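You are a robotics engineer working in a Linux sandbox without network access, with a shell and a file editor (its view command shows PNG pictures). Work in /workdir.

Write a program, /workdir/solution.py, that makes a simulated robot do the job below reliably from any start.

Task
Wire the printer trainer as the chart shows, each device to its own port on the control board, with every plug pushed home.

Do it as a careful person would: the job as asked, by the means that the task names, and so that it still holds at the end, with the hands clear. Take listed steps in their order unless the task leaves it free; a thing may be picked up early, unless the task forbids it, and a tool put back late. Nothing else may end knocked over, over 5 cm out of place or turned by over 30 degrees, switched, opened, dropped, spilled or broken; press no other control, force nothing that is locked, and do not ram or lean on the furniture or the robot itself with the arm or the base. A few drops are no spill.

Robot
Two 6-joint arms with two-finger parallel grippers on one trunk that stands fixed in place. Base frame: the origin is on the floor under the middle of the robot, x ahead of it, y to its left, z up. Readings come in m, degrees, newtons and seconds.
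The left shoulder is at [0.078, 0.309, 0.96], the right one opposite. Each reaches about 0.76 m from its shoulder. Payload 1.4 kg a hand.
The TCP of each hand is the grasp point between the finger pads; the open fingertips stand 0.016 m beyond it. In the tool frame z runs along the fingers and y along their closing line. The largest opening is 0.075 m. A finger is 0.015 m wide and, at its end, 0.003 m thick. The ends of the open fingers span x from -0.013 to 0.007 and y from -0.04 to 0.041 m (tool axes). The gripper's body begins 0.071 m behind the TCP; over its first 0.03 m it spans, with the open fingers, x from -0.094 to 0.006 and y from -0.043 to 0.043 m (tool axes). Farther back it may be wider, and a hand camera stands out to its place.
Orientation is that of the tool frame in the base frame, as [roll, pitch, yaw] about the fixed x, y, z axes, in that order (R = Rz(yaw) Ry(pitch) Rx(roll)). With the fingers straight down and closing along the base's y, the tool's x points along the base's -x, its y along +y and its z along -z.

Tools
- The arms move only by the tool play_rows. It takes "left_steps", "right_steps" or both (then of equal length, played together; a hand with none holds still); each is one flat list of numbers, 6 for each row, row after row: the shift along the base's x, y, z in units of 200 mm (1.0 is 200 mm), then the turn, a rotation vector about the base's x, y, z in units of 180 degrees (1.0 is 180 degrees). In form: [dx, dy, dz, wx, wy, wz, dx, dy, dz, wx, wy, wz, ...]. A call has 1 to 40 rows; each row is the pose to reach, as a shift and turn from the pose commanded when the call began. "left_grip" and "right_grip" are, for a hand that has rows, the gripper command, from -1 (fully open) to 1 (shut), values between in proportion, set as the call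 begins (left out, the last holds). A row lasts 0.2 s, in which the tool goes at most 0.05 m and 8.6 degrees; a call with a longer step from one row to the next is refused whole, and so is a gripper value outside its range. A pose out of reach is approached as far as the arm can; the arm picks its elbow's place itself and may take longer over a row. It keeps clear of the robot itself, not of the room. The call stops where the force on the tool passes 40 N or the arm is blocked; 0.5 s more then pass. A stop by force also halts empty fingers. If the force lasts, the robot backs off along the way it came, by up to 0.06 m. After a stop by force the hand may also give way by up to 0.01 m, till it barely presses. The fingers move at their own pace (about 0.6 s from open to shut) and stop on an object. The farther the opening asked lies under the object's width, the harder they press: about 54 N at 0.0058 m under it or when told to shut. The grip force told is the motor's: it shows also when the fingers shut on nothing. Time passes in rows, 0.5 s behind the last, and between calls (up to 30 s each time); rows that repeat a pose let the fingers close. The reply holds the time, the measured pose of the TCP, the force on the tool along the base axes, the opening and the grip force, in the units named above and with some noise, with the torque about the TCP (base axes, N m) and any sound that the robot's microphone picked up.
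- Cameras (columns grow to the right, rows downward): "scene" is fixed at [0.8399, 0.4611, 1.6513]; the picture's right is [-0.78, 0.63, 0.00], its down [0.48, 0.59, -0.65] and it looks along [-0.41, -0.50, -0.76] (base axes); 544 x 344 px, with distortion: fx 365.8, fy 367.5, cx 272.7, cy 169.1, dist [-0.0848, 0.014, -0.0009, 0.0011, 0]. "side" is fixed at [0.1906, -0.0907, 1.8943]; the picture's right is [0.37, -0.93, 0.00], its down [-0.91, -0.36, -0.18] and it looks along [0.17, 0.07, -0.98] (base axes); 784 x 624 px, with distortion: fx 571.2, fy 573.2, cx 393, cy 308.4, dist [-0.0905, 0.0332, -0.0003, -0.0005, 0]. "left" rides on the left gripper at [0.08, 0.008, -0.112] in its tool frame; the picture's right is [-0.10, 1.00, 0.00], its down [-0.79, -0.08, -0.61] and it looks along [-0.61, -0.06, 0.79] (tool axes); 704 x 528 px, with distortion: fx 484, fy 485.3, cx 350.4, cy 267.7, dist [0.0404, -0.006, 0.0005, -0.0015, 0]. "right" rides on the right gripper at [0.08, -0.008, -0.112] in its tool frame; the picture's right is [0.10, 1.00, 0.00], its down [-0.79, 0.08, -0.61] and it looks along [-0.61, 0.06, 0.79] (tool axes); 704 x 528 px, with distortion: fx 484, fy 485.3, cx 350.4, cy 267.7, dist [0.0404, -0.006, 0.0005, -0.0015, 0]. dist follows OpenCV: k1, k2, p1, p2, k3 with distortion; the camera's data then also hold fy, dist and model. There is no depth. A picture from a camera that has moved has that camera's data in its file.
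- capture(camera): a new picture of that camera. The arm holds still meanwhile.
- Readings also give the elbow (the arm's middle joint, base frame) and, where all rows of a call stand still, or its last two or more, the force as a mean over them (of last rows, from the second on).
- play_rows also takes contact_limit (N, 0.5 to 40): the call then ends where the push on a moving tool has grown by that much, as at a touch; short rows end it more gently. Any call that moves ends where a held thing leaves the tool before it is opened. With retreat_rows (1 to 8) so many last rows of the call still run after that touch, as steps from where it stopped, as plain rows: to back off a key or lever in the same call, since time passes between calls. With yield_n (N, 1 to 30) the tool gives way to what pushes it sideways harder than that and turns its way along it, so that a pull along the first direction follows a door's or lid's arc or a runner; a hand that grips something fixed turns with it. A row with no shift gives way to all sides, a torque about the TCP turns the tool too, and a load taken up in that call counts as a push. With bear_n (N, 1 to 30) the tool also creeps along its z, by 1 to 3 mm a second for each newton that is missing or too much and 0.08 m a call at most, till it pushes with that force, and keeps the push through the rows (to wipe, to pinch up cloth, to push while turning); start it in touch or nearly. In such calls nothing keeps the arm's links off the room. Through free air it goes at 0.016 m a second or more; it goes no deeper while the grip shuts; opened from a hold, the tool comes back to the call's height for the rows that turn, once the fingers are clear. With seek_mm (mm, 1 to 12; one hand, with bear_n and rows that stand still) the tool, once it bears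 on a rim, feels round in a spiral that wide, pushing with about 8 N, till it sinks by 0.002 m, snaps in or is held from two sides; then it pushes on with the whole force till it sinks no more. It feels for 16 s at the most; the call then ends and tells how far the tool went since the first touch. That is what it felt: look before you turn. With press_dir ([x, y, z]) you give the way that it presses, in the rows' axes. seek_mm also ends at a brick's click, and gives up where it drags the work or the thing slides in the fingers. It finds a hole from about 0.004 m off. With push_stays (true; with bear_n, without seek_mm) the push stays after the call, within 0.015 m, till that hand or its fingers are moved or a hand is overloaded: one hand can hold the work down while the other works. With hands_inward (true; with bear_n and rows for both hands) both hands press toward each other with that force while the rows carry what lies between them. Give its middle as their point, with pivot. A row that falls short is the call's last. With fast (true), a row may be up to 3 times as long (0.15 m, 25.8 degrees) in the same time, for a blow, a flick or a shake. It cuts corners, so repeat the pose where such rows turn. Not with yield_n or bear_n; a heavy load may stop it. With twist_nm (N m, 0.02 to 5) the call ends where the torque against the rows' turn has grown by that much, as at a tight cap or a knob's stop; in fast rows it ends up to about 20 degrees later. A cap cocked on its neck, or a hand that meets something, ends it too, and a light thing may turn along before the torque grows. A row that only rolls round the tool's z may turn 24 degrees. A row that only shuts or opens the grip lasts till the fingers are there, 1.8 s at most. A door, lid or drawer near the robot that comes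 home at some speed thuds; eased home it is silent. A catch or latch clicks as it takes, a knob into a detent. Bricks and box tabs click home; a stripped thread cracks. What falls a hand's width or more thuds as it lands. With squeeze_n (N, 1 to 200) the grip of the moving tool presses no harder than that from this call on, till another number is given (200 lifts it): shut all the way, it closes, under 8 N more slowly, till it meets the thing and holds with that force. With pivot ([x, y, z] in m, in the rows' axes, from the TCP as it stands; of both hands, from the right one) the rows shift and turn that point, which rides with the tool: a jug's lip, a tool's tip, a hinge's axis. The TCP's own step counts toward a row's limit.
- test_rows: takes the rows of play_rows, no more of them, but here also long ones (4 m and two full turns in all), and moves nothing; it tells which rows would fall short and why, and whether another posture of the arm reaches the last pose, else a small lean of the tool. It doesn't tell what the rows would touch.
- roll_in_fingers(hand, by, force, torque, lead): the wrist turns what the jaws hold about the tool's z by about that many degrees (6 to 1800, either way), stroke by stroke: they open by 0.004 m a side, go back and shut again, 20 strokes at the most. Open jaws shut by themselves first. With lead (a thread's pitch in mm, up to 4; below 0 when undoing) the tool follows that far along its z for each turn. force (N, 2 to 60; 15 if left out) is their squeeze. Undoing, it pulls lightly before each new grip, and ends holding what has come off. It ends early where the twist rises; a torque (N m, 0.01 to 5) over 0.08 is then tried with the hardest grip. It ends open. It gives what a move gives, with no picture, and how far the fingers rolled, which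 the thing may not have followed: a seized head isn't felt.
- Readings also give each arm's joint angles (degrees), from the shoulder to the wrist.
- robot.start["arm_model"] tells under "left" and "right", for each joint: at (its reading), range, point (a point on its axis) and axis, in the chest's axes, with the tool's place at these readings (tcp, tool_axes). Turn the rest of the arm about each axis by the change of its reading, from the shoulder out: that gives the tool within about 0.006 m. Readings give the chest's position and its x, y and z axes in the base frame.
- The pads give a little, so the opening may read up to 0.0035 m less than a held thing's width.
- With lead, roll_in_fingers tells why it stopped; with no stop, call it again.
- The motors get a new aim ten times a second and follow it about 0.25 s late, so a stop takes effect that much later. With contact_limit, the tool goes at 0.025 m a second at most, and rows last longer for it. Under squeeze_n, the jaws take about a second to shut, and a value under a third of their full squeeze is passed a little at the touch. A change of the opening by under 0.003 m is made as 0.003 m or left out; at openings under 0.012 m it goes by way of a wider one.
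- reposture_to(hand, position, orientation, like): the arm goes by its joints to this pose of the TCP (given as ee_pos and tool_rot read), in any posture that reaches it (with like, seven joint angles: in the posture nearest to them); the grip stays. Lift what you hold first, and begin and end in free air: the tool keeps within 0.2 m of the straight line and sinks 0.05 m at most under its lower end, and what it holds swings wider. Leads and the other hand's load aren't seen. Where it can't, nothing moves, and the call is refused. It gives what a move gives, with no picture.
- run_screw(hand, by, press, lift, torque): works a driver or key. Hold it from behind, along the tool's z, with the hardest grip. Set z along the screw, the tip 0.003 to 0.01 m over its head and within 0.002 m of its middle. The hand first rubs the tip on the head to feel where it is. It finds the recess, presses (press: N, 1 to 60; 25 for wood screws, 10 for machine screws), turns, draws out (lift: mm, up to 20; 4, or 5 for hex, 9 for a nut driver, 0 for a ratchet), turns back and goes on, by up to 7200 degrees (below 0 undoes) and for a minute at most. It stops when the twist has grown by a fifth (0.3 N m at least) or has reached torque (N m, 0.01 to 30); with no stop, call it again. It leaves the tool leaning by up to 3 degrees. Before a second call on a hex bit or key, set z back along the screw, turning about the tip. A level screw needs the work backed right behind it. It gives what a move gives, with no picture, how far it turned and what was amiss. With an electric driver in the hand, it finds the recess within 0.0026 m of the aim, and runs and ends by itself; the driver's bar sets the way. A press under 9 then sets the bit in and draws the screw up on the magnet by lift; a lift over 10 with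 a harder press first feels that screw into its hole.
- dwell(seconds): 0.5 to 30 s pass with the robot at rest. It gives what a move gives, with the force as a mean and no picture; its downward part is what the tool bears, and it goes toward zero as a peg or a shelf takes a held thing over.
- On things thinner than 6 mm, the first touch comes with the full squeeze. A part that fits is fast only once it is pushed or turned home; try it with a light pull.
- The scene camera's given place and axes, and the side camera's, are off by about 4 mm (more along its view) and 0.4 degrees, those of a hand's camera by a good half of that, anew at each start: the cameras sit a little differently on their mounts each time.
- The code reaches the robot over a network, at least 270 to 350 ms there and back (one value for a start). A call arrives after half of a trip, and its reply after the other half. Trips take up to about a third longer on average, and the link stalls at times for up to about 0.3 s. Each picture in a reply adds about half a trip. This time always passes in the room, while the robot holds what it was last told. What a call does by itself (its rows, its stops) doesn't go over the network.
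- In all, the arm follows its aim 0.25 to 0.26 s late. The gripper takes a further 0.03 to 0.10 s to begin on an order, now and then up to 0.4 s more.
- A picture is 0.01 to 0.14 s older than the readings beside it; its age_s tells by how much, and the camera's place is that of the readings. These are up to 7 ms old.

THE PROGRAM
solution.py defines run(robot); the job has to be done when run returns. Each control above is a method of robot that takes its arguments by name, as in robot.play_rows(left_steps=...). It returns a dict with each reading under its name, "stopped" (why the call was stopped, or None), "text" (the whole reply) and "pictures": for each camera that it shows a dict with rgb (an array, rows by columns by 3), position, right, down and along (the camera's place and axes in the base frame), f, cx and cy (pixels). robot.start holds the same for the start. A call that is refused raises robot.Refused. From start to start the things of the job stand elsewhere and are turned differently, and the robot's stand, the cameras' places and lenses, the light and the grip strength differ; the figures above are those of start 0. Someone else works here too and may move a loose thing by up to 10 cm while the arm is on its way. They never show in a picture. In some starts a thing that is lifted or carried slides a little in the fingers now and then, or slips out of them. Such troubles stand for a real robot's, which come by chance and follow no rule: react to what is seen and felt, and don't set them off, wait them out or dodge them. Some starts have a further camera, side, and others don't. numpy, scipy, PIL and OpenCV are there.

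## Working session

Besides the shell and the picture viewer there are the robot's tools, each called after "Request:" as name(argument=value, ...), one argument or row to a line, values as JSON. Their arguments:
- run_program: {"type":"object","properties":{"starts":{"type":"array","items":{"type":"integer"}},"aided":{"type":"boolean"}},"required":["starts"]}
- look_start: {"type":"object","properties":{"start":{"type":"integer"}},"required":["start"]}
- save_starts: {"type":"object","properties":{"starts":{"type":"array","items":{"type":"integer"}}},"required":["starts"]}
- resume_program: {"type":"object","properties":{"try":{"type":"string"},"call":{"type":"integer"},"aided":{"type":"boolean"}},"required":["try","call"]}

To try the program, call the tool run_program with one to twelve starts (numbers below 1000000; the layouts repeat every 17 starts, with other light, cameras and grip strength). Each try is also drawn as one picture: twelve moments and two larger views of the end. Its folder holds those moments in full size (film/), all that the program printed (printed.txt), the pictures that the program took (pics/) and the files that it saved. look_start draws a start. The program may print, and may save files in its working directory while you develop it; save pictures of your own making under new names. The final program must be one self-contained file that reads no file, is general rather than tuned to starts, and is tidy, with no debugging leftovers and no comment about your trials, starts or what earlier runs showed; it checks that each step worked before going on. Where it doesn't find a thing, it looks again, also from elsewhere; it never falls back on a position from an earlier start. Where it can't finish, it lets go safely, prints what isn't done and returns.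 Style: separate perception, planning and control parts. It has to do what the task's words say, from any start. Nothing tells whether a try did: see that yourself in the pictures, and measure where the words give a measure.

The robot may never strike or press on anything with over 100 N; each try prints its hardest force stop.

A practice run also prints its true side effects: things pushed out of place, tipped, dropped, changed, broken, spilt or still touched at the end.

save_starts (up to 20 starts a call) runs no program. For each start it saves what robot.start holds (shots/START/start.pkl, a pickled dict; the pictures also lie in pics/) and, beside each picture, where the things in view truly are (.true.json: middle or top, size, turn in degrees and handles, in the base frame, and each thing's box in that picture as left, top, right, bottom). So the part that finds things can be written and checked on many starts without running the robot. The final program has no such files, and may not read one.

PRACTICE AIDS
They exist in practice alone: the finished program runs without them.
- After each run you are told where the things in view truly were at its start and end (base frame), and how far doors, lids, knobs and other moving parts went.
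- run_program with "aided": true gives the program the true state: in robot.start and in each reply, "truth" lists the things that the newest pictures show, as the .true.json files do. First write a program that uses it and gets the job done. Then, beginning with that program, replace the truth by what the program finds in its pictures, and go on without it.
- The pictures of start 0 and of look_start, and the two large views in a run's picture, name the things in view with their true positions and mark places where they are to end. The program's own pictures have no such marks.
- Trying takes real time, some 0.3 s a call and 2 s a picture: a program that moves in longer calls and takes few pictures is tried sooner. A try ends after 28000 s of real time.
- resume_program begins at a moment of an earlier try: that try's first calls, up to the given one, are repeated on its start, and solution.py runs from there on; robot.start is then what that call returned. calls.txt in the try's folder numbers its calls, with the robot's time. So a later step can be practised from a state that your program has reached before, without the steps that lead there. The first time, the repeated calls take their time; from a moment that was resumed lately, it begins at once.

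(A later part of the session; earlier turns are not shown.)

```bash
cd /workdir && ls -la src dev && wc -l src/*.py && cat src/a_models.py
```

```text
dev:
total 212
drwxr-xr-x  2 agent agent 4096 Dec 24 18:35 .
drwxr-xr-x 10 agent agent 4096 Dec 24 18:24 ..
-rw-r--r--  1 agent agent 2068 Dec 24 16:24 base.py
-rw-r--r--  1 agent agent 1889 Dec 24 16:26 bot2.py
-rw-r--r--  1 agent agent  996 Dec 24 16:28 cam.py
-rw-r--r--  1 agent agent  529 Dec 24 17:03 crop.py
-rw-r--r--  1 agent agent 1284 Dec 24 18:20 dbg.py
-rw-r--r--  1 agent agent  828 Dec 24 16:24 e1.py
-rw-r--r--  1 agent agent 2315 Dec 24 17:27 e10.py
-rw-r--r--  1 agent agent 6817 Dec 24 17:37 e11.py
-rw-r--r--  1 agent agent  977 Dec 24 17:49 e12.py
-rw-r--r--  1 agent agent 7287 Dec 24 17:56 e13.py
-rw-r--r--  1 agent agent 1130 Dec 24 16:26 e2.py
-rw-r--r--  1 agent agent  712 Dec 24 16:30 e3.py
-rw-r--r--  1 agent agent  991 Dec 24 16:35 e4.py
-rw-r--r--  1 agent agent 1597 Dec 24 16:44 e5.py
-rw-r--r--  1 agent agent 1572 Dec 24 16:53 e6.py
-rw-r--r--  1 agent agent 1069 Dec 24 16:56 e7.py
-rw-r--r--  1 agent agent 1001 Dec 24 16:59 e8.py
-rw-r--r--  1 agent agent 1817 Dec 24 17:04 e9.py
-rw-r--r--  1 agent agent 1667 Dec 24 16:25 kin.py
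-rw-r--r--  1 agent agent 2752 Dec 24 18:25 load.py
-rw-r--r--  1 agent agent  106 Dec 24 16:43 mk.sh
-rw-r--r--  1 agent agent   56 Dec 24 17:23 mk2.sh
-rw-r--r--  1 agent agent  571 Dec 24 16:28 mont.py
-rw-r--r--  1 agent agent 6879 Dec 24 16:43 rig.py
-rw-r--r--  1 agent agent  834 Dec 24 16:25 t1.py
-rw-r--r--  1 agent agent  639 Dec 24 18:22 t10.py
-rw-r--r--  1 agent agent  969 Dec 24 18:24 t11.py
-rw-r--r--  1 agent agent  841 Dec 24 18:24 t12.py
-rw-r--r--  1 agent agent  601 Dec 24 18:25 t13.py
-rw-r--r--  1 agent agent 1236 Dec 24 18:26 t14.py
-rw-r--r--  1 agent agent 2147 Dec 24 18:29 t15.py
-rw-r--r--  1 agent agent  901 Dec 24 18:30 t16.py
-rw-r--r--  1 agent agent 1262 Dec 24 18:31 t17.py
-rw-r--r--  1 agent agent 1300 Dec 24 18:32 t18.py
-rw-r--r--  1 agent agent 1760 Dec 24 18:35 t19.py
-rw-r--r--  1 agent agent 1128 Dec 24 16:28 t2.py
-rw-r--r--  1 agent agent 1021 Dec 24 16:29 t3.py
-rw-r--r--  1 agent agent 1433 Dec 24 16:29 t4.py
-rw-r--r--  1 agent agent  761 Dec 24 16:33 t5.py
-rw-r--r--  1 agent agent 2003 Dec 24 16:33 t6.py
-rw-r--r--  1 agent agent 1605 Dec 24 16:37 t7.py
-rw-r--r--  1 agent agent 1204 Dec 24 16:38 t8.py
-rw-r--r--  1 agent agent 1065 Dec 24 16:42 t9.py
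-rw-r--r--  1 agent agent 4691 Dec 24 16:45 track.py
-rw-r--r--  1 agent agent 5664 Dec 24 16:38 trainers.pkl
-rw-r--r--  1 agent agent 1233 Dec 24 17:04 util.py

src:
total 72
drwxr-xr-x  2 agent agent  4096 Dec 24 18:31 .
drwxr-xr-x 10 agent agent  4096 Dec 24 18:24 ..
-rw-r--r--  1 agent agent 15540 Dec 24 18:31 a_models.py
-rw-r--r--  1 agent agent 13728 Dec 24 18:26 b_views.py
-rw-r--r--  1 agent agent 19591 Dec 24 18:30 c_plugs.py
-rw-r--r--  1 agent agent  3373 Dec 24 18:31 d_cables.py
-rw-r--r--  1 agent agent  7100 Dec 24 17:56 f_control.py
  367 src/a_models.py
  248 src/b_views.py
  356 src/c_plugs.py
   58 src/d_cables.py
  144 src/f_control.py
 1173 total
"""Wires the printer trainer: every lead joins a device to its own port, as the chart shows.

Each plug is picked up as it lies, tipped in the fingers against an edge of the trainer until it
points along them, and pushed into its socket until it snaps.

Parts: models, perception, planning, control, task.  Lengths are in m, angles in rad.  Unless said
otherwise, poses are in the trainer's frame: origin on the table under the middle of its plate, x away
from the robot, y to the left, z up.
"""
import copy
import itertools
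from dataclasses import dataclass, field

import cv2
import numpy as np
from numpy.linalg import inv, norm
from scipy.spatial.distance import cdist
from scipy.spatial.transform import Rotation

MM, DEG = 1e-3, np.pi / 180
UP = np.array([0.0, 0.0, 1.0])


# ======================================================================================== MODELS
# ---------------------------------------------------------------------------------------- geometry

def rotation(vector):
    """Rotation matrices of rotation vectors (..., 3)."""
    vector = np.asarray(vector, float)
    return Rotation.from_rotvec(vector.reshape(-1, 3)).as_matrix().reshape(vector.shape + (3,))


def about(axis, angle):
    """Rotation matrices about the axis 0, 1 or 2."""
    return rotation(np.asarray(angle, float)[..., None] * np.eye(3)[axis])


def pose(place=(0, 0, 0), turn=np.eye(3)):
    place, turn = np.asarray(place, float), np.asarray(turn, float)
    out = np.zeros(np.broadcast_shapes(place.shape[:-1], turn.shape[:-2]) + (4, 4))
    out[..., :3, :3], out[..., :3, 3], out[..., 3, 3] = turn, place, 1
    return out


def carry(frame, points):
    """Points (n, 3) of the frames (..., 4, 4) in the outer frame: (..., n, 3)."""
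    return np.asarray(points) @ np.swapaxes(frame[..., :3, :3], -1, -2) + frame[..., None, :3, 3]


def shifted(frame, by):
    return pose(frame[..., :3, 3] + by, frame[..., :3, :3])


def nudged(frame, step):
    """The frame shifted by step[:3] and turned about its own origin by step[3:]."""
    return pose(frame[..., :3, 3] + step[..., :3], rotation(step[..., 3:]) @ frame[..., :3, :3])


def offset(frame, start):
    """The step that nudges start to frame."""
    turn = frame[..., :3, :3] @ np.swapaxes(start[..., :3, :3], -1, -2)
    vector = Rotation.from_matrix(turn.reshape(-1, 3, 3)).as_rotvec().reshape(turn.shape[:-1])
    return np.concatenate([frame[..., :3, 3] - start[..., :3, 3], vector], -1)


def unit(vector):
    return vector / (norm(vector, axis=-1, keepdims=True) + 1e-12)


def squared_up(matrix):
    left, _, right = np.linalg.svd(matrix)
    return left @ right


def grid(*axes):
    """All combinations of the given values, one a row."""
    return np.stack(np.meshgrid(*axes, indexing='ij'), -1).reshape(-1, len(axes)).astype(float)


def corners(low, high):
    return grid(*zip(low, high))


# ---------------------------------------------------------------------------------------- trainer

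TABLE_HEIGHT = 0.74
TABLE = np.array([[-220, -570, -30], [420, 570, 0]]) * MM
PLATE = np.array([[-135, -200, 0], [135, 200, 12]]) * MM
BOARD = np.array([[-125.1, -150, 12], [-35.05, 150, 22.1]]) * MM
PORTS = ['X', 'Y', 'Z', 'E', 'STOP', 'FAN', 'HEAT']
DEVICES = ['Z MOTOR', 'FAN', 'X MOTOR', 'EXTRUDER', 'HEATER', 'Y MOTOR', 'END STOP']
CHART = [('X', 'X MOTOR', 'black'), ('Y', 'Y MOTOR', 'black'), ('Z', 'Z MOTOR', 'black'),
         ('E', 'EXTRUDER', 'black'), ('STOP', 'END STOP', 'yellow'), ('FAN', 'FAN', 'blue'),
         ('HEAT', 'HEATER', 'red')]
WIDER = {'black': 4.05 * MM, 'yellow': 0, 'blue': 0, 'red': 0}  # four pins against two


@dataclass(eq=False)
class Socket:
    name: str
    colour: str
    mouth: np.ndarray
    filled: bool = False

    def hole(self):
        return np.array([4.25 * MM + WIDER[self.colour] / 2, 3.15 * MM])

    def shell(self):
        return np.array([8.85 * MM + WIDER[self.colour] / 2, 8.1 * MM])


def make_connections():
    """The (port, device socket) pair of each line of the chart."""
    return [(Socket('port ' + port, colour, np.array([-56.1, 120 - 40 * PORTS.index(port), 34.75]) * MM),
             Socket(device, colour, np.array([22.95, 165 - 55 * DEVICES.index(device), 28.8]) * MM))
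            for port, device, colour in CHART]


def fixtures(sockets):
    """The trainer's solid parts: (box, the colour of lead that it could be taken for)."""
    def part(near, far, y, half, top, colour=None):
        return np.array([[near, y - half, 12], [far, y + half, top]]) * MM, colour

    parts = [(PLATE, None), (BOARD, None)]
    for socket in sockets:
        (x, y, top), (long, short) = socket.mouth / MM, socket.shell() / MM
        parts.append(part(x - long, x + long, y, short, top))
        if socket.name.startswith('port'):
            parts.append(part(-108, -92, y, 8, 31 if socket.colour == 'black' else 25, 'black'))
        elif socket.colour == 'black':
            parts += [part(60, 102.5, y, 21, 47, 'black'), part(75, 87, y, 6, 62)]
        else:
            parts += {'blue': [part(61, 102, y, 20, 23, 'black')], 'red': [part(61, 90, y, 15, 34, 'black')],
                      'yellow': [part(61, 86, y, 16, 14, 'red'), part(71, 83, y, 12, 26, 'black')]}[socket.colour]
    return parts


# ---------------------------------------------------------------------------------------- leads
# A plug's frame lies in the front face of its body: z along the nose, y along its width.

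NOSE_LENGTH, BODY_LENGTH, BOOT_LENGTH, PLUG_THICKNESS = 8 * MM, 20 * MM, 7 * MM, 12 * MM
CABLE_LENGTH, CABLE_RADIUS = 0.33, 2 * MM
BOOT_BOX = np.array([[-3, -3, -27], [3, 3, -20]]) * MM
COLOURS = list(WIDER)


def plug_width(colour):
    return 13 * MM + WIDER[colour]


def body_box(colour):
    half = np.array([PLUG_THICKNESS, plug_width(colour)]) / 2
    return np.array([[*-half, -BODY_LENGTH], [*half, 0]])


def nose_box(colour):
    half = np.array([6 * MM, 8 * MM + WIDER[colour]]) / 2
    return np.array([[*-half, 0], [*half, NOSE_LENGTH]])


def plug_turn(direction, dip=0.0, roll=0.0):
    """Axes of a plug whose nose points toward the direction, and down by the dip."""
    return about(2, direction) @ about(1, np.pi / 2 + np.asarray(dip)) @ about(2, np.pi + np.asarray(roll))


def plug_middle(frame):
    return frame[..., :3, 3] - frame[..., :3, 2] * BODY_LENGTH / 2


def plug_tail(frame):
    return frame[..., :3, 3] - frame[..., :3, 2] * (BODY_LENGTH + BOOT_LENGTH)


def seated(socket, heading=np.pi / 2):
    """Pose of a plug that is home; it fits at headings of plus and minus a right angle."""
    return pose(socket.mouth, hand_turn(heading, 0.0))


# ---------------------------------------------------------------------------------------- chart
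# The chart is a tent card.  Its frame lies in the middle of its lower edge: y to the left, z up the face.

CHART_SIZE, CHART_SLOPE = np.array([420, 300]) * MM, 60 * DEG
CHART_BARS, CHART_BAR_ENDS = {'red': 30 * MM, 'blue': 63 * MM, 'yellow': 96 * MM}, np.array([-65, 117]) * MM


def chart_frame(place):
    """Frames for places (..., 3): x, y and yaw."""
    return pose(place * [1, 1, 0], about(2, place[..., 2]) @ about(1, np.pi / 2 - CHART_SLOPE))


def chart_slices(frame, count=20):
    """Level slices through the tent, each given by its corners."""
    half, length = CHART_SIZE[0] / 2, CHART_SIZE[1]
    back = unit(frame[:3, 2] * [1, 1, 0]) * length * np.cos(CHART_SLOPE)
    steps = np.linspace(0, length, count + 1)
    faces = [carry(frame, grid([0], [-half, half], steps[i:i + 2])) for i in range(count)]
    return [np.r_[face, face + back] for face in faces]


# ---------------------------------------------------------------------------------------- scene

@dataclass(eq=False)
class Plug:
    """A loose plug as last seen."""
    colour: str
    frame: np.ndarray
    quality: float = 0.0

    def middle(self):
        return plug_middle(self.frame)

    def solid(self):
        return carry(self.frame, np.r_[corners(*body_box(self.colour)), corners(*nose_box(self.colour))])


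@dataclass
class Hold:
    """A plug in the fingers: the middle of its body in the tool frame, and its angle from the fingers.

    The angle is positive with the nose toward the camera's side.
    """
    colour: str
    middle: np.ndarray
    angle: float
    sideways: bool = False  # held by its wide faces

    def frame(self, steps=np.zeros(4)):
        turn = about(1, self.angle + steps[..., 3]) @ about(2, self.sideways * np.pi / 2)
        return pose(self.middle + steps[..., :3], turn) @ pose([0, 0, BODY_LENGTH / 2])

    def moved(self, step):
        return Hold(self.colour, self.middle + step[:3], self.angle + step[3], self.sideways)

    def tip(self):
        return carry(self.frame(), [[0, 0, NOSE_LENGTH]])[0]


class Scene:
    """What is known of the table."""

    def __init__(self):
        self.connections = make_connections()
        self.sockets = [socket for pair in self.connections for socket in pair]
        self.chart = None
        self.loose = []

    def solids(self):
        """What stands on the trainer: (corners, the colour of lead that it could be taken for)."""
        solids = [(corners(*box), colour) for box, colour in fixtures(self.sockets)]
        for socket in self.sockets:
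            if socket.filled:
                solids += [(carry(seated(socket), corners(*body_box(socket.colour))), socket.colour),
                           (carry(seated(socket), corners(*BOOT_BOX)), 'black')]
        return solids

    def relief(self, plugs=()):
        chart = [] if self.chart is None else chart_slices(self.chart)
        return Relief([solid for solid, _ in self.solids()] + chart + [plug.solid() for plug in plugs])


class Relief:
    """Heights over the table, as a map."""
    STEP, LOW, SHAPE = 2 * MM, np.array([-0.5, -0.8]), (500, 800)

    def __init__(self, solids):
        self.map = np.zeros(self.SHAPE, np.float32)
        for solid in sorted(solids, key=lambda points: points[:, 2].max()):
            cells = np.round((solid[:, :2] - self.LOW) / self.STEP).astype(np.int32)
            cv2.fillConvexPoly(self.map, cv2.convexHull(np.ascontiguousarray(cells[:, ::-1])), float(solid[:, 2].max()))
        self.widened = {0: self.map}

    def clearance(self, points, margin=0):
        """How far points are above whatever lies within the margin around them."""
        cells = round(margin / self.STEP)
        if cells not in self.widened:
            self.widened[cells] = cv2.dilate(self.map, cv2.getStructuringElement(cv2.MORPH_ELLIPSE, (2 * cells + 1,) * 2))
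        index = np.clip((points[..., :2] - self.LOW) / self.STEP + 0.5, 0, np.array(self.SHAPE) - 1).astype(int)
        return points[..., 2] - self.widened[cells][index[..., 0], index[..., 1]]


# ---------------------------------------------------------------------------------------- robot

JOINTS = [0, 1, 3, 4, 5, 6]
FINGERS_DOWN = np.diag([-1.0, 1.0, -1.0])
# Sections of a finger: tool z, its thickness there, and the tool x of its sloping edge.
FINGER = np.array([[16, 3, -9], [0, 5.5, -22], [-14, 9, -35], [-48, 23, -70], [-71, 25, -94]]) * MM
FINGER_EDGE = 6 * MM
PINCH = np.array([-2, 0, 9]) * MM  # middle of the finger pads' ends


def hand_turn(heading, lean, roll=0.0):
    """Tool axes with the camera looking toward the heading; a positive lean raises the camera's side."""
    return about(2, heading) @ about(0, roll) @ FINGERS_DOWN @ about(1, lean)


def finger_sections(gap, side):
    """Corners (sections, 4, 3) of one finger in the tool frame."""
    return np.array([[[x, side * (gap / 2 + y), z] for x in (FINGER_EDGE, back) for y in (0, thick)]
                     for z, thick, back in FINGER])


class Kinematics:
    """Closed-form kinematics of one arm in the base frame, for arrays of postures (..., 6)."""

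    def __init__(self, start, hand):
        model = start['arm_model'][hand]
        points, axes = np.array(model['point'])[JOINTS], np.array(model['axis'])[JOINTS]
        tool_axes = np.array(model['tool_axes'])
        across = unit(np.cross(points[3] - points[2], points[1] - points[2]))
        # The two arms count some joints the opposite way; postures here count alike for both.
        self.signs = np.sign((axes * [UP, across, across, across, np.cross(across, tool_axes[2]),
                                      tool_axes[2]]).sum(1))
        at = self.posture(model['at'])
        self.limits = np.sort([self.posture(ends) for ends in np.array(model['range']).T], 0)
        chest = pose(start['chest position'], squared_up(np.array(start['chest axes']).T))
        self.base = chest @ pose(points[0])
        wrist = points[4] + axes[4] * ((points[5] - points[4]) @ axes[4])
        flat = (np.array([*points[1:4], wrist]) - points[0]) @ about(2, at[0])
        flat = flat[:, 0] + 1j * flat[:, 2]
        self.shoulder = flat[0]
        self.links = np.diff(flat) * np.exp(1j * np.cumsum(at[1:4]))
        self.tool = tool_axes @ (model['tcp'] - wrist)

    def posture(self, readings):
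        middle = np.array([0, 0, 0, 0, np.pi / 2, 0])
        return middle + self.signs * (np.radians(readings)[JOINTS] - middle)

    def skeleton(self, q):
        """Shoulder, elbow, end of the forearm and wrist: (..., 4, 3)."""
        steps = self.links * np.exp(-1j * np.cumsum(q[..., 1:4], -1))
        flat = self.shoulder + np.concatenate([0 * steps[..., :1], np.cumsum(steps, -1)], -1)
        points = np.stack([flat.real * np.cos(q[..., :1]), flat.real * np.sin(q[..., :1]), flat.imag], -1)
        return points @ self.base[:3, :3].T + self.base[:3, 3]

    def forward(self, q):
        turn = (self.base[:3, :3] @ about(2, q[..., 0]) @ about(1, q[..., 1:4].sum(-1) - np.pi)
                @ about(0, np.pi / 2 - q[..., 4]) @ about(2, -q[..., 5]) @ FINGERS_DOWN)
        return pose(self.skeleton(q)[..., 3, :] + turn @ self.tool, turn)

    def inverse(self, tool):
        """Postures for tool poses; NaN where the arm is too short.  Joint limits are not looked at."""
        tool = inv(self.base) @ tool
        wrist = tool[..., :3, 3] - tool[..., :3, :3] @ self.tool
        swing = np.arctan2(wrist[..., 1], wrist[..., 0])
        m = about(2, -swing) @ tool[..., :3, :3] @ FINGERS_DOWN
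        pitch = np.pi + np.arctan2(m[..., 0, 2], m[..., 2, 2])
        span = (norm(wrist[..., :2], axis=-1) + 1j * wrist[..., 2] - self.shoulder
                - self.links[2] * np.exp(-1j * pitch))
        upper, fore = self.links[:2]
        cosine = (abs(span) ** 2 - abs(upper) ** 2 - abs(fore) ** 2) / (2 * abs(upper * fore))
        elbow = np.arccos(np.where(abs(cosine) < 1, cosine, np.nan)) + np.angle(fore / upper)
        shoulder = np.angle(upper + fore * np.exp(-1j * elbow)) - np.angle(span)
        return np.stack([swing, shoulder, elbow, pitch - shoulder - elbow,
                         np.pi / 2 + np.arcsin(np.clip(m[..., 1, 2], -1, 1)),
                         -np.arctan2(m[..., 1, 0], m[..., 1, 1])], -1)

    def jacobian(self, q, point=(0, 0, 0)):
        """Motion (6, joints) of a point of the tool frame."""
        frames = self.forward(q + np.eye(7, 6, -1) * 1e-6) @ pose(point)
        return offset(frames[1:], frames[0]).T / 1e-6

    def weight_torque(self, q):
        postures = q[..., None, :] + np.eye(7, 6, -1) * 1e-6
        heights = self.skeleton(postures)[..., 2]
        hand = (self.forward(postures) @ [-0.044, 0, -0.11, 1])[..., 2]
        energy = 9.81 * ((heights[..., 1:] + heights[..., :-1]) / 2 @ [1.47, 0.98, 0.47] + hand)
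        return (energy[..., :1] - energy[..., 1:]) / 1e-6
```

```bash
cd /workdir && cat src/b_views.py
```

```text
# ==================================================================================== PERCEPTION
# ---------------------------------------------------------------------------------------- pictures

class View:
    """A picture, rid of its distortion, and the pose of its camera (x right, y down, z along)."""

    def __init__(self, picture):
        self.lens = np.array([[picture['f'], 0, picture['cx']],
                              [0, picture.get('fy', picture['f']), picture['cy']], [0, 0, 1.0]])
        source = cv2.initUndistortRectifyMap(self.lens, np.array(picture.get('dist', np.zeros(5)), float), None,
                                             self.lens, picture['rgb'].shape[1::-1], cv2.CV_32FC1)
        self.rgb = cv2.remap(picture['rgb'], *source, cv2.INTER_CUBIC, borderMode=cv2.BORDER_REPLICATE)
        self.pose = pose(picture['position'], squared_up(np.c_[picture['right'], picture['down'], picture['along']]))
        self.clear = np.ones(self.rgb.shape[:2], bool)  # not hidden by the hand

    def project(self, points, camera=None):
        camera = self.pose if camera is None else camera
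        return self.pixels((points - camera[:3, 3]) @ camera[:3, :3])

    def pixels(self, local):
        return local[..., :2] / np.maximum(local[..., 2:], 1e-3) * np.diag(self.lens)[:2] + self.lens[:2, 2]

    def rays(self, pixels):
        flat = (pixels - self.lens[:2, 2]) / np.diag(self.lens)[:2]
        return unit(np.c_[flat, np.ones(len(flat))] @ self.pose[:3, :3].T)

    def at_height(self, pixels, height):
        rays = self.rays(pixels)
        return self.pose[:3, 3] + rays * ((height - self.pose[2, 3]) / np.minimum(rays[:, 2], -1e-3))[:, None]

    def outline(self, solids, camera=None, margin=0):
        """Mask of convex solids, each given by its corners."""
        mask = np.zeros(self.clear.shape, np.uint8)
        for solid in solids:
            pixels = np.clip(self.project(solid.reshape(-1, 3), camera), -5000, 5000)
            cv2.fillConvexPoly(mask, cv2.convexHull(np.round(pixels).astype(np.int32)), 1)
        return cv2.dilate(mask, np.ones((2 * margin + 1,) * 2, np.uint8)) > 0

    def mask_hand(self, mount, gap):
        fingers = [finger_sections(gap, side) for side in (-1, 1)]
        self.clear = ~self.outline([f[i:i + 2] for f in fingers for i in range(len(f) - 1)], mount, 7)
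        self.clear[410:] = self.clear[:4] = self.clear[:, :6] = self.clear[:, -6:] = False


def sample(image, pixels, outside=0.0):
    """The image read between its pixels, for an array (..., 2) of places."""
    flat = pixels.reshape(-1, 2).astype(np.float32)
    rows = np.resize(flat, (len(flat) // 1024 + 1, 1024, 2))
    values = cv2.remap(image.astype(np.float32, copy=False), rows, None, cv2.INTER_LINEAR,
                       borderValue=(outside,) * 4)
    return values.reshape((-1,) + image.shape[2:])[:len(flat)].reshape(pixels.shape[:-1] + image.shape[2:])


def blurred(image, sigma):
    return cv2.GaussianBlur(image.astype(np.float32), (0, 0), sigma)


def ramp(value, zero, one):
    return np.clip((value - zero) / (one - zero), 0, 1)


# ---------------------------------------------------------------------------------------- trainer

def greenness(view):
    red, green, blue = np.moveaxis(blurred(view.rgb, 0.6), -1, 0) + 3
    return ramp(green / red, 1.25, 1.6) * ramp(green / blue, 1.1, 1.3)


def find_trainer(views):
    """Rough pose of the trainer in the base frame, by its green board; None if no picture shows it."""
    step = 4 * MM
    xs, ys = np.arange(0.1, 0.85, step), np.arange(-0.65, 0.65, step)
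    plane = grid(xs, ys, [TABLE_HEIGHT + BOARD[1, 2]])
    green = sum(sample(greenness(v) * v.clear, v.project(plane)) for v in views).reshape(len(xs), len(ys))
    green = np.minimum(green, 1).astype(np.float32)
    around = np.arange(-48, 49) * step
    best, place = 0.0, None
    for yaw in np.arange(-30, 31, 2) * DEG:
        local = abs(grid(around, around, [0]) @ about(2, yaw))[:, :2]
        inside = (local < (BOARD[1] - BOARD[0])[:2] / 2).all(1).reshape(len(around), -1).astype(np.float32)
        cover = blurred(cv2.filter2D(green, -1, inside / inside.sum(), borderType=cv2.BORDER_CONSTANT), 2)
        if cover.max() > best:
            i, j = np.unravel_index(cover.argmax(), cover.shape)
            best, place = cover.max(), pose([xs[i], ys[j], TABLE_HEIGHT], about(2, yaw))
    return place @ pose([-BOARD[:, 0].mean(), 0, 0]) if best > 0.3 else None


class TrainerEdges:
    """Points on the level edges of the plate, the board and the sockets, with their bright sides."""

    def __init__(self, sockets):
        rows = [self.rectangle(np.r_[part[:, :2].mean(0), part[1, 2]], (part[1] - part[0])[:2] / 2, count, 4 * MM, *kind)
                for part, count, kind in ((PLATE, 40, (-1, 0)), (BOARD, 30, (1, -1)))]
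        for socket in sockets:
            if not socket.filled:
                rows.append(self.rectangle(socket.mouth, socket.hole(), 4, 1.2 * MM, 1, 0))
                if socket.mouth[0] < BOARD[1, 0]:
                    rows.append(self.rectangle(socket.mouth, socket.shell(), 4, 2 * MM, -1, 1))
        rows = np.vstack(rows)
        self.points, self.bright, self.facing = rows[:, :3], rows[:, 3:6], rows[:, 6]

    @staticmethod
    def rectangle(middle, half, count, margin, outward, facing):
        """facing: +1 or -1 if the edge shows only from its bright or its dark side, else 0."""
        axes = np.eye(3)
        return [np.r_[middle + side * half[a] * axes[a] + t * axes[1 - a], side * outward * axes[a], facing]
                for a in (0, 1) for side in (-1, 1)
                for t in np.linspace(margin - half[1 - a], half[1 - a] - margin, count)]

    def seen(self, view, camera):
        """Indices, pixels and picture normals of the points that the camera should see."""
        pixels = view.project(self.points, camera)
        along = view.project(self.points + np.cross(UP, self.bright) * MM, camera) - pixels
        across = view.project(self.points + self.bright * MM, camera) - pixels
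        normals = unit(np.c_[-along[:, 1], along[:, 0]])
        normals *= np.sign((normals * across).sum(1))[:, None]
        sight = camera[:3, 3] - self.points
        shown = ((sample(view.clear, pixels) > 0.99) & (sight @ camera[:3, 2] < -0.03)
                 & (self.facing * (sight * self.bright).sum(1) >= 0))
        return np.flatnonzero(shown), pixels[shown], normals[shown]

    def search(self, view, camera):
        """Wide search for the camera's pose: shifts of the picture at several rolls and distances."""
        image = cv2.pyrDown(np.log(blurred(view.rgb[..., 0], 0.7) + 12))
        gx, gy = cv2.Sobel(image, cv2.CV_32F, 1, 0) / 8, cv2.Sobel(image, cv2.CV_32F, 0, 1) / 8
        size, reach = np.hypot(gx, gy) + 1e-6, 45
        layers = []
        for angle in np.arange(16) * np.pi / 8:
            layer = ramp(size, 0, 0.12) * ramp((gx * np.cos(angle) + gy * np.sin(angle)) / size, 0.8, 1)
            layer = cv2.dilate((layer * view.clear[::2, ::2]).astype(np.float32), np.ones((3, 3)))
            layers.append(np.pad(blurred(layer, 1), reach + 1))
        best, found = -1, camera
        for roll, ahead in grid(np.arange(-9, 9.1, 1.5) * DEG, [-0.018, 0, 0.018]):
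            trial = camera @ pose([0, 0, ahead], about(2, roll))
            _, pixels, normals = self.seen(view, trial)
            bins = np.round(np.arctan2(normals[:, 1], normals[:, 0]) * 8 / np.pi).astype(int) % 16
            votes = np.zeros((2 * reach + 1,) * 2, np.float32)
            for (u, v), k in zip(np.round(pixels / 2).astype(int) + 1, bins):
                votes += layers[k][v:v + 2 * reach + 1, u:u + 2 * reach + 1]
            if votes.max() > best:
                v, u = np.array(np.unravel_index(votes.argmax(), votes.shape)) - reach
                best, found = votes.max(), trial @ pose(turn=rotation(np.array([v, -u, 0]) * 1.74 / view.lens[0, 0]))
        return found

    def fit(self, view, camera, expected, spread, reaches):
        """Draws the camera's pose onto the edges.  Gives the pose, its information and the share matched."""
        soft, plain = np.log(blurred(view.rgb[..., 0], 0.7) + 12), blurred(view.rgb[..., 0], 0.6) / 100
        weight, information, share = inv(spread), np.zeros((6, 6)), 0.0
        for reach in reaches:
            index, pixels, normals = self.seen(view, camera)
            if len(index) < 12:
                return expected, np.zeros((6, 6)), 0.0
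            pixels, found = rising_edges(soft if reach > 2 else plain, pixels, normals, reach)
            points, pixels, normals = self.points[index[found]], pixels[found], normals[found]
            for _ in range(4):
                misses = np.array([((view.project(points, c) - pixels) * normals).sum(1)
                                   for c in nudged(camera, np.eye(7, 6, -1) * 1e-6)])
                slope = (misses[1:] - misses[0]) / 1e-6
                trust = 1 / (1 + (misses[0] / (0.2 * reach)) ** 2)
                information = (slope * trust) @ slope.T
                pull = slope @ (trust * misses[0]) + weight @ offset(camera, expected)
                camera = nudged(camera, -np.linalg.solve(information + weight, pull))
            share = (abs(misses[0]) < 0.7).sum() / len(index)
        return camera, information, share


def rising_edges(image, pixels, normals, reach):
    """The strongest step from dark to bright along each normal, and whether there is one."""
    steps = np.arange(-reach - 1, reach + 1.01, 0.5)
    line = pixels[:, None] + steps[:, None] * normals[:, None]
    along = np.c_[-normals[:, 1], normals[:, 0]][:, None]
    profile = np.mean([sample(image, line + k * along, np.nan) for k in (-1, 0, 1)], 0)
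    rise = np.nan_to_num(profile[:, 2:] - profile[:, :-2])
    peak = (rise[:, 1:-1] >= rise[:, :-2]) & (rise[:, 1:-1] > rise[:, 2:])
    score = peak * np.minimum(rise[:, 1:-1], 0.3) * (1 - 0.5 * abs(steps[2:-2]) / reach)
    best = score.argmax(1)
    before, top, after = (rise[np.arange(len(best)), best + k] for k in (0, 1, 2))
    shift = steps[best + 2] + 0.25 * (before - after) / np.minimum(before - 2 * top + after, -1e-9)
    return pixels + np.clip(shift, -reach, reach)[:, None] * normals, score.max(1) > 0.03


class Calibration:
    """Where an arm truly is, learnt from its camera's pictures of the trainer (a Kalman filter).

    The state holds each joint's offset, sag and play, the camera's mount and the trainer's place.
    """

    def __init__(self, kinematics, trainer, mount):
        self.kinematics, self.trainer, self.nominal_mount = kinematics, trainer, mount
        self.state = np.r_[np.zeros(6), 0, 0.05, -0.1, 0.55, 0.4, 0, 0.2, 0.07, 0.02, 0.1, 0.1, 0.1, np.zeros(10)] * DEG
        self.spread = np.diag(np.r_[np.array([1.5, 1.5, 1.5, 2.5, 3, 3, 0.01, 0.1, 0.15, 0.4, 0.4, 0.1] + [0.1] * 6) * DEG,
                                    [2 * MM] * 3, [0.25 * DEG] * 3, 12 * MM, 12 * MM, 4 * MM, 2 * DEG] ** 2)
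        self.pictures = 0

    def errors(self, q, driven, state):
        return state[..., :6] + state[..., 6:12] * self.kinematics.weight_torque(q) - state[..., 12:18] * driven

    def place(self, state):
        return nudged(self.trainer, np.insert(state[..., 24:], [3, 3], 0, -1))

    def mount(self, state=None):
        state = self.state if state is None else state
        return self.nominal_mount @ nudged(np.eye(4), state[..., 18:24])

    def tool(self, q, driven=0, state=None):
        """True tool poses for joint readings; driven tells which way each motor presses (-1 to 1)."""
        state = self.state if state is None else state
        return inv(self.place(state)) @ self.kinematics.forward(q + self.errors(q, driven, state))

    def posture(self, tool, driven=0, margin=4 * DEG):
        """Joint readings that give these true tool poses; NaN where they are out of reach."""
        q = self.kinematics.inverse(self.place(self.state) @ tool)
        q = q - self.errors(np.nan_to_num(q), driven, self.state)
        low, high = self.kinematics.limits
        within = ((q > low + margin) & (q < high - margin)).all(-1) & (q[..., 2] > 25 * DEG)
        return np.where(within[..., None], q, np.nan)

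    def update(self, view, q, driven, edges):
        """Sets the view's pose, from the trainer's edges as far as they show, and learns from it."""
        def predict(state):
            states = state + np.eye(29, 28, -1) * 1e-6
            cameras = self.tool(q, driven, states) @ self.mount(states)
            return cameras[0], offset(cameras[1:], cameras[0]).T / 1e-6

        expected, slope = predict(self.state)
        noise = slope[:, :6] @ slope[:, :6].T * (0.07 * DEG) ** 2
        spread = slope @ self.spread @ slope.T + noise
        view.pose = expected
        if self.pictures < 3:
            camera, information, share = edges.fit(view, edges.search(view, expected), expected, spread, (8, 6, 4, 3, 2, 2))
        else:
            camera, information, share = edges.fit(view, expected, expected, spread, (7, 4, 3, 2, 2))
        step = offset(camera, expected)
        view.share, view.step = share, step
        if share < 0.45 or step @ inv(spread) @ step > 60:
            return False
        before, predicted = self.state, expected
        for _ in range(3):
            total = slope @ self.spread @ slope.T + noise + inv(information + np.eye(6))
            gain = self.spread @ slope.T @ inv(total)
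            self.state = before + gain @ (offset(camera, predicted) + slope @ (self.state - before))
            predicted, slope = predict(self.state)
        self.spread = self.spread - gain @ total @ gain.T
        self.pictures += 1
        view.pose = camera
        return True
```

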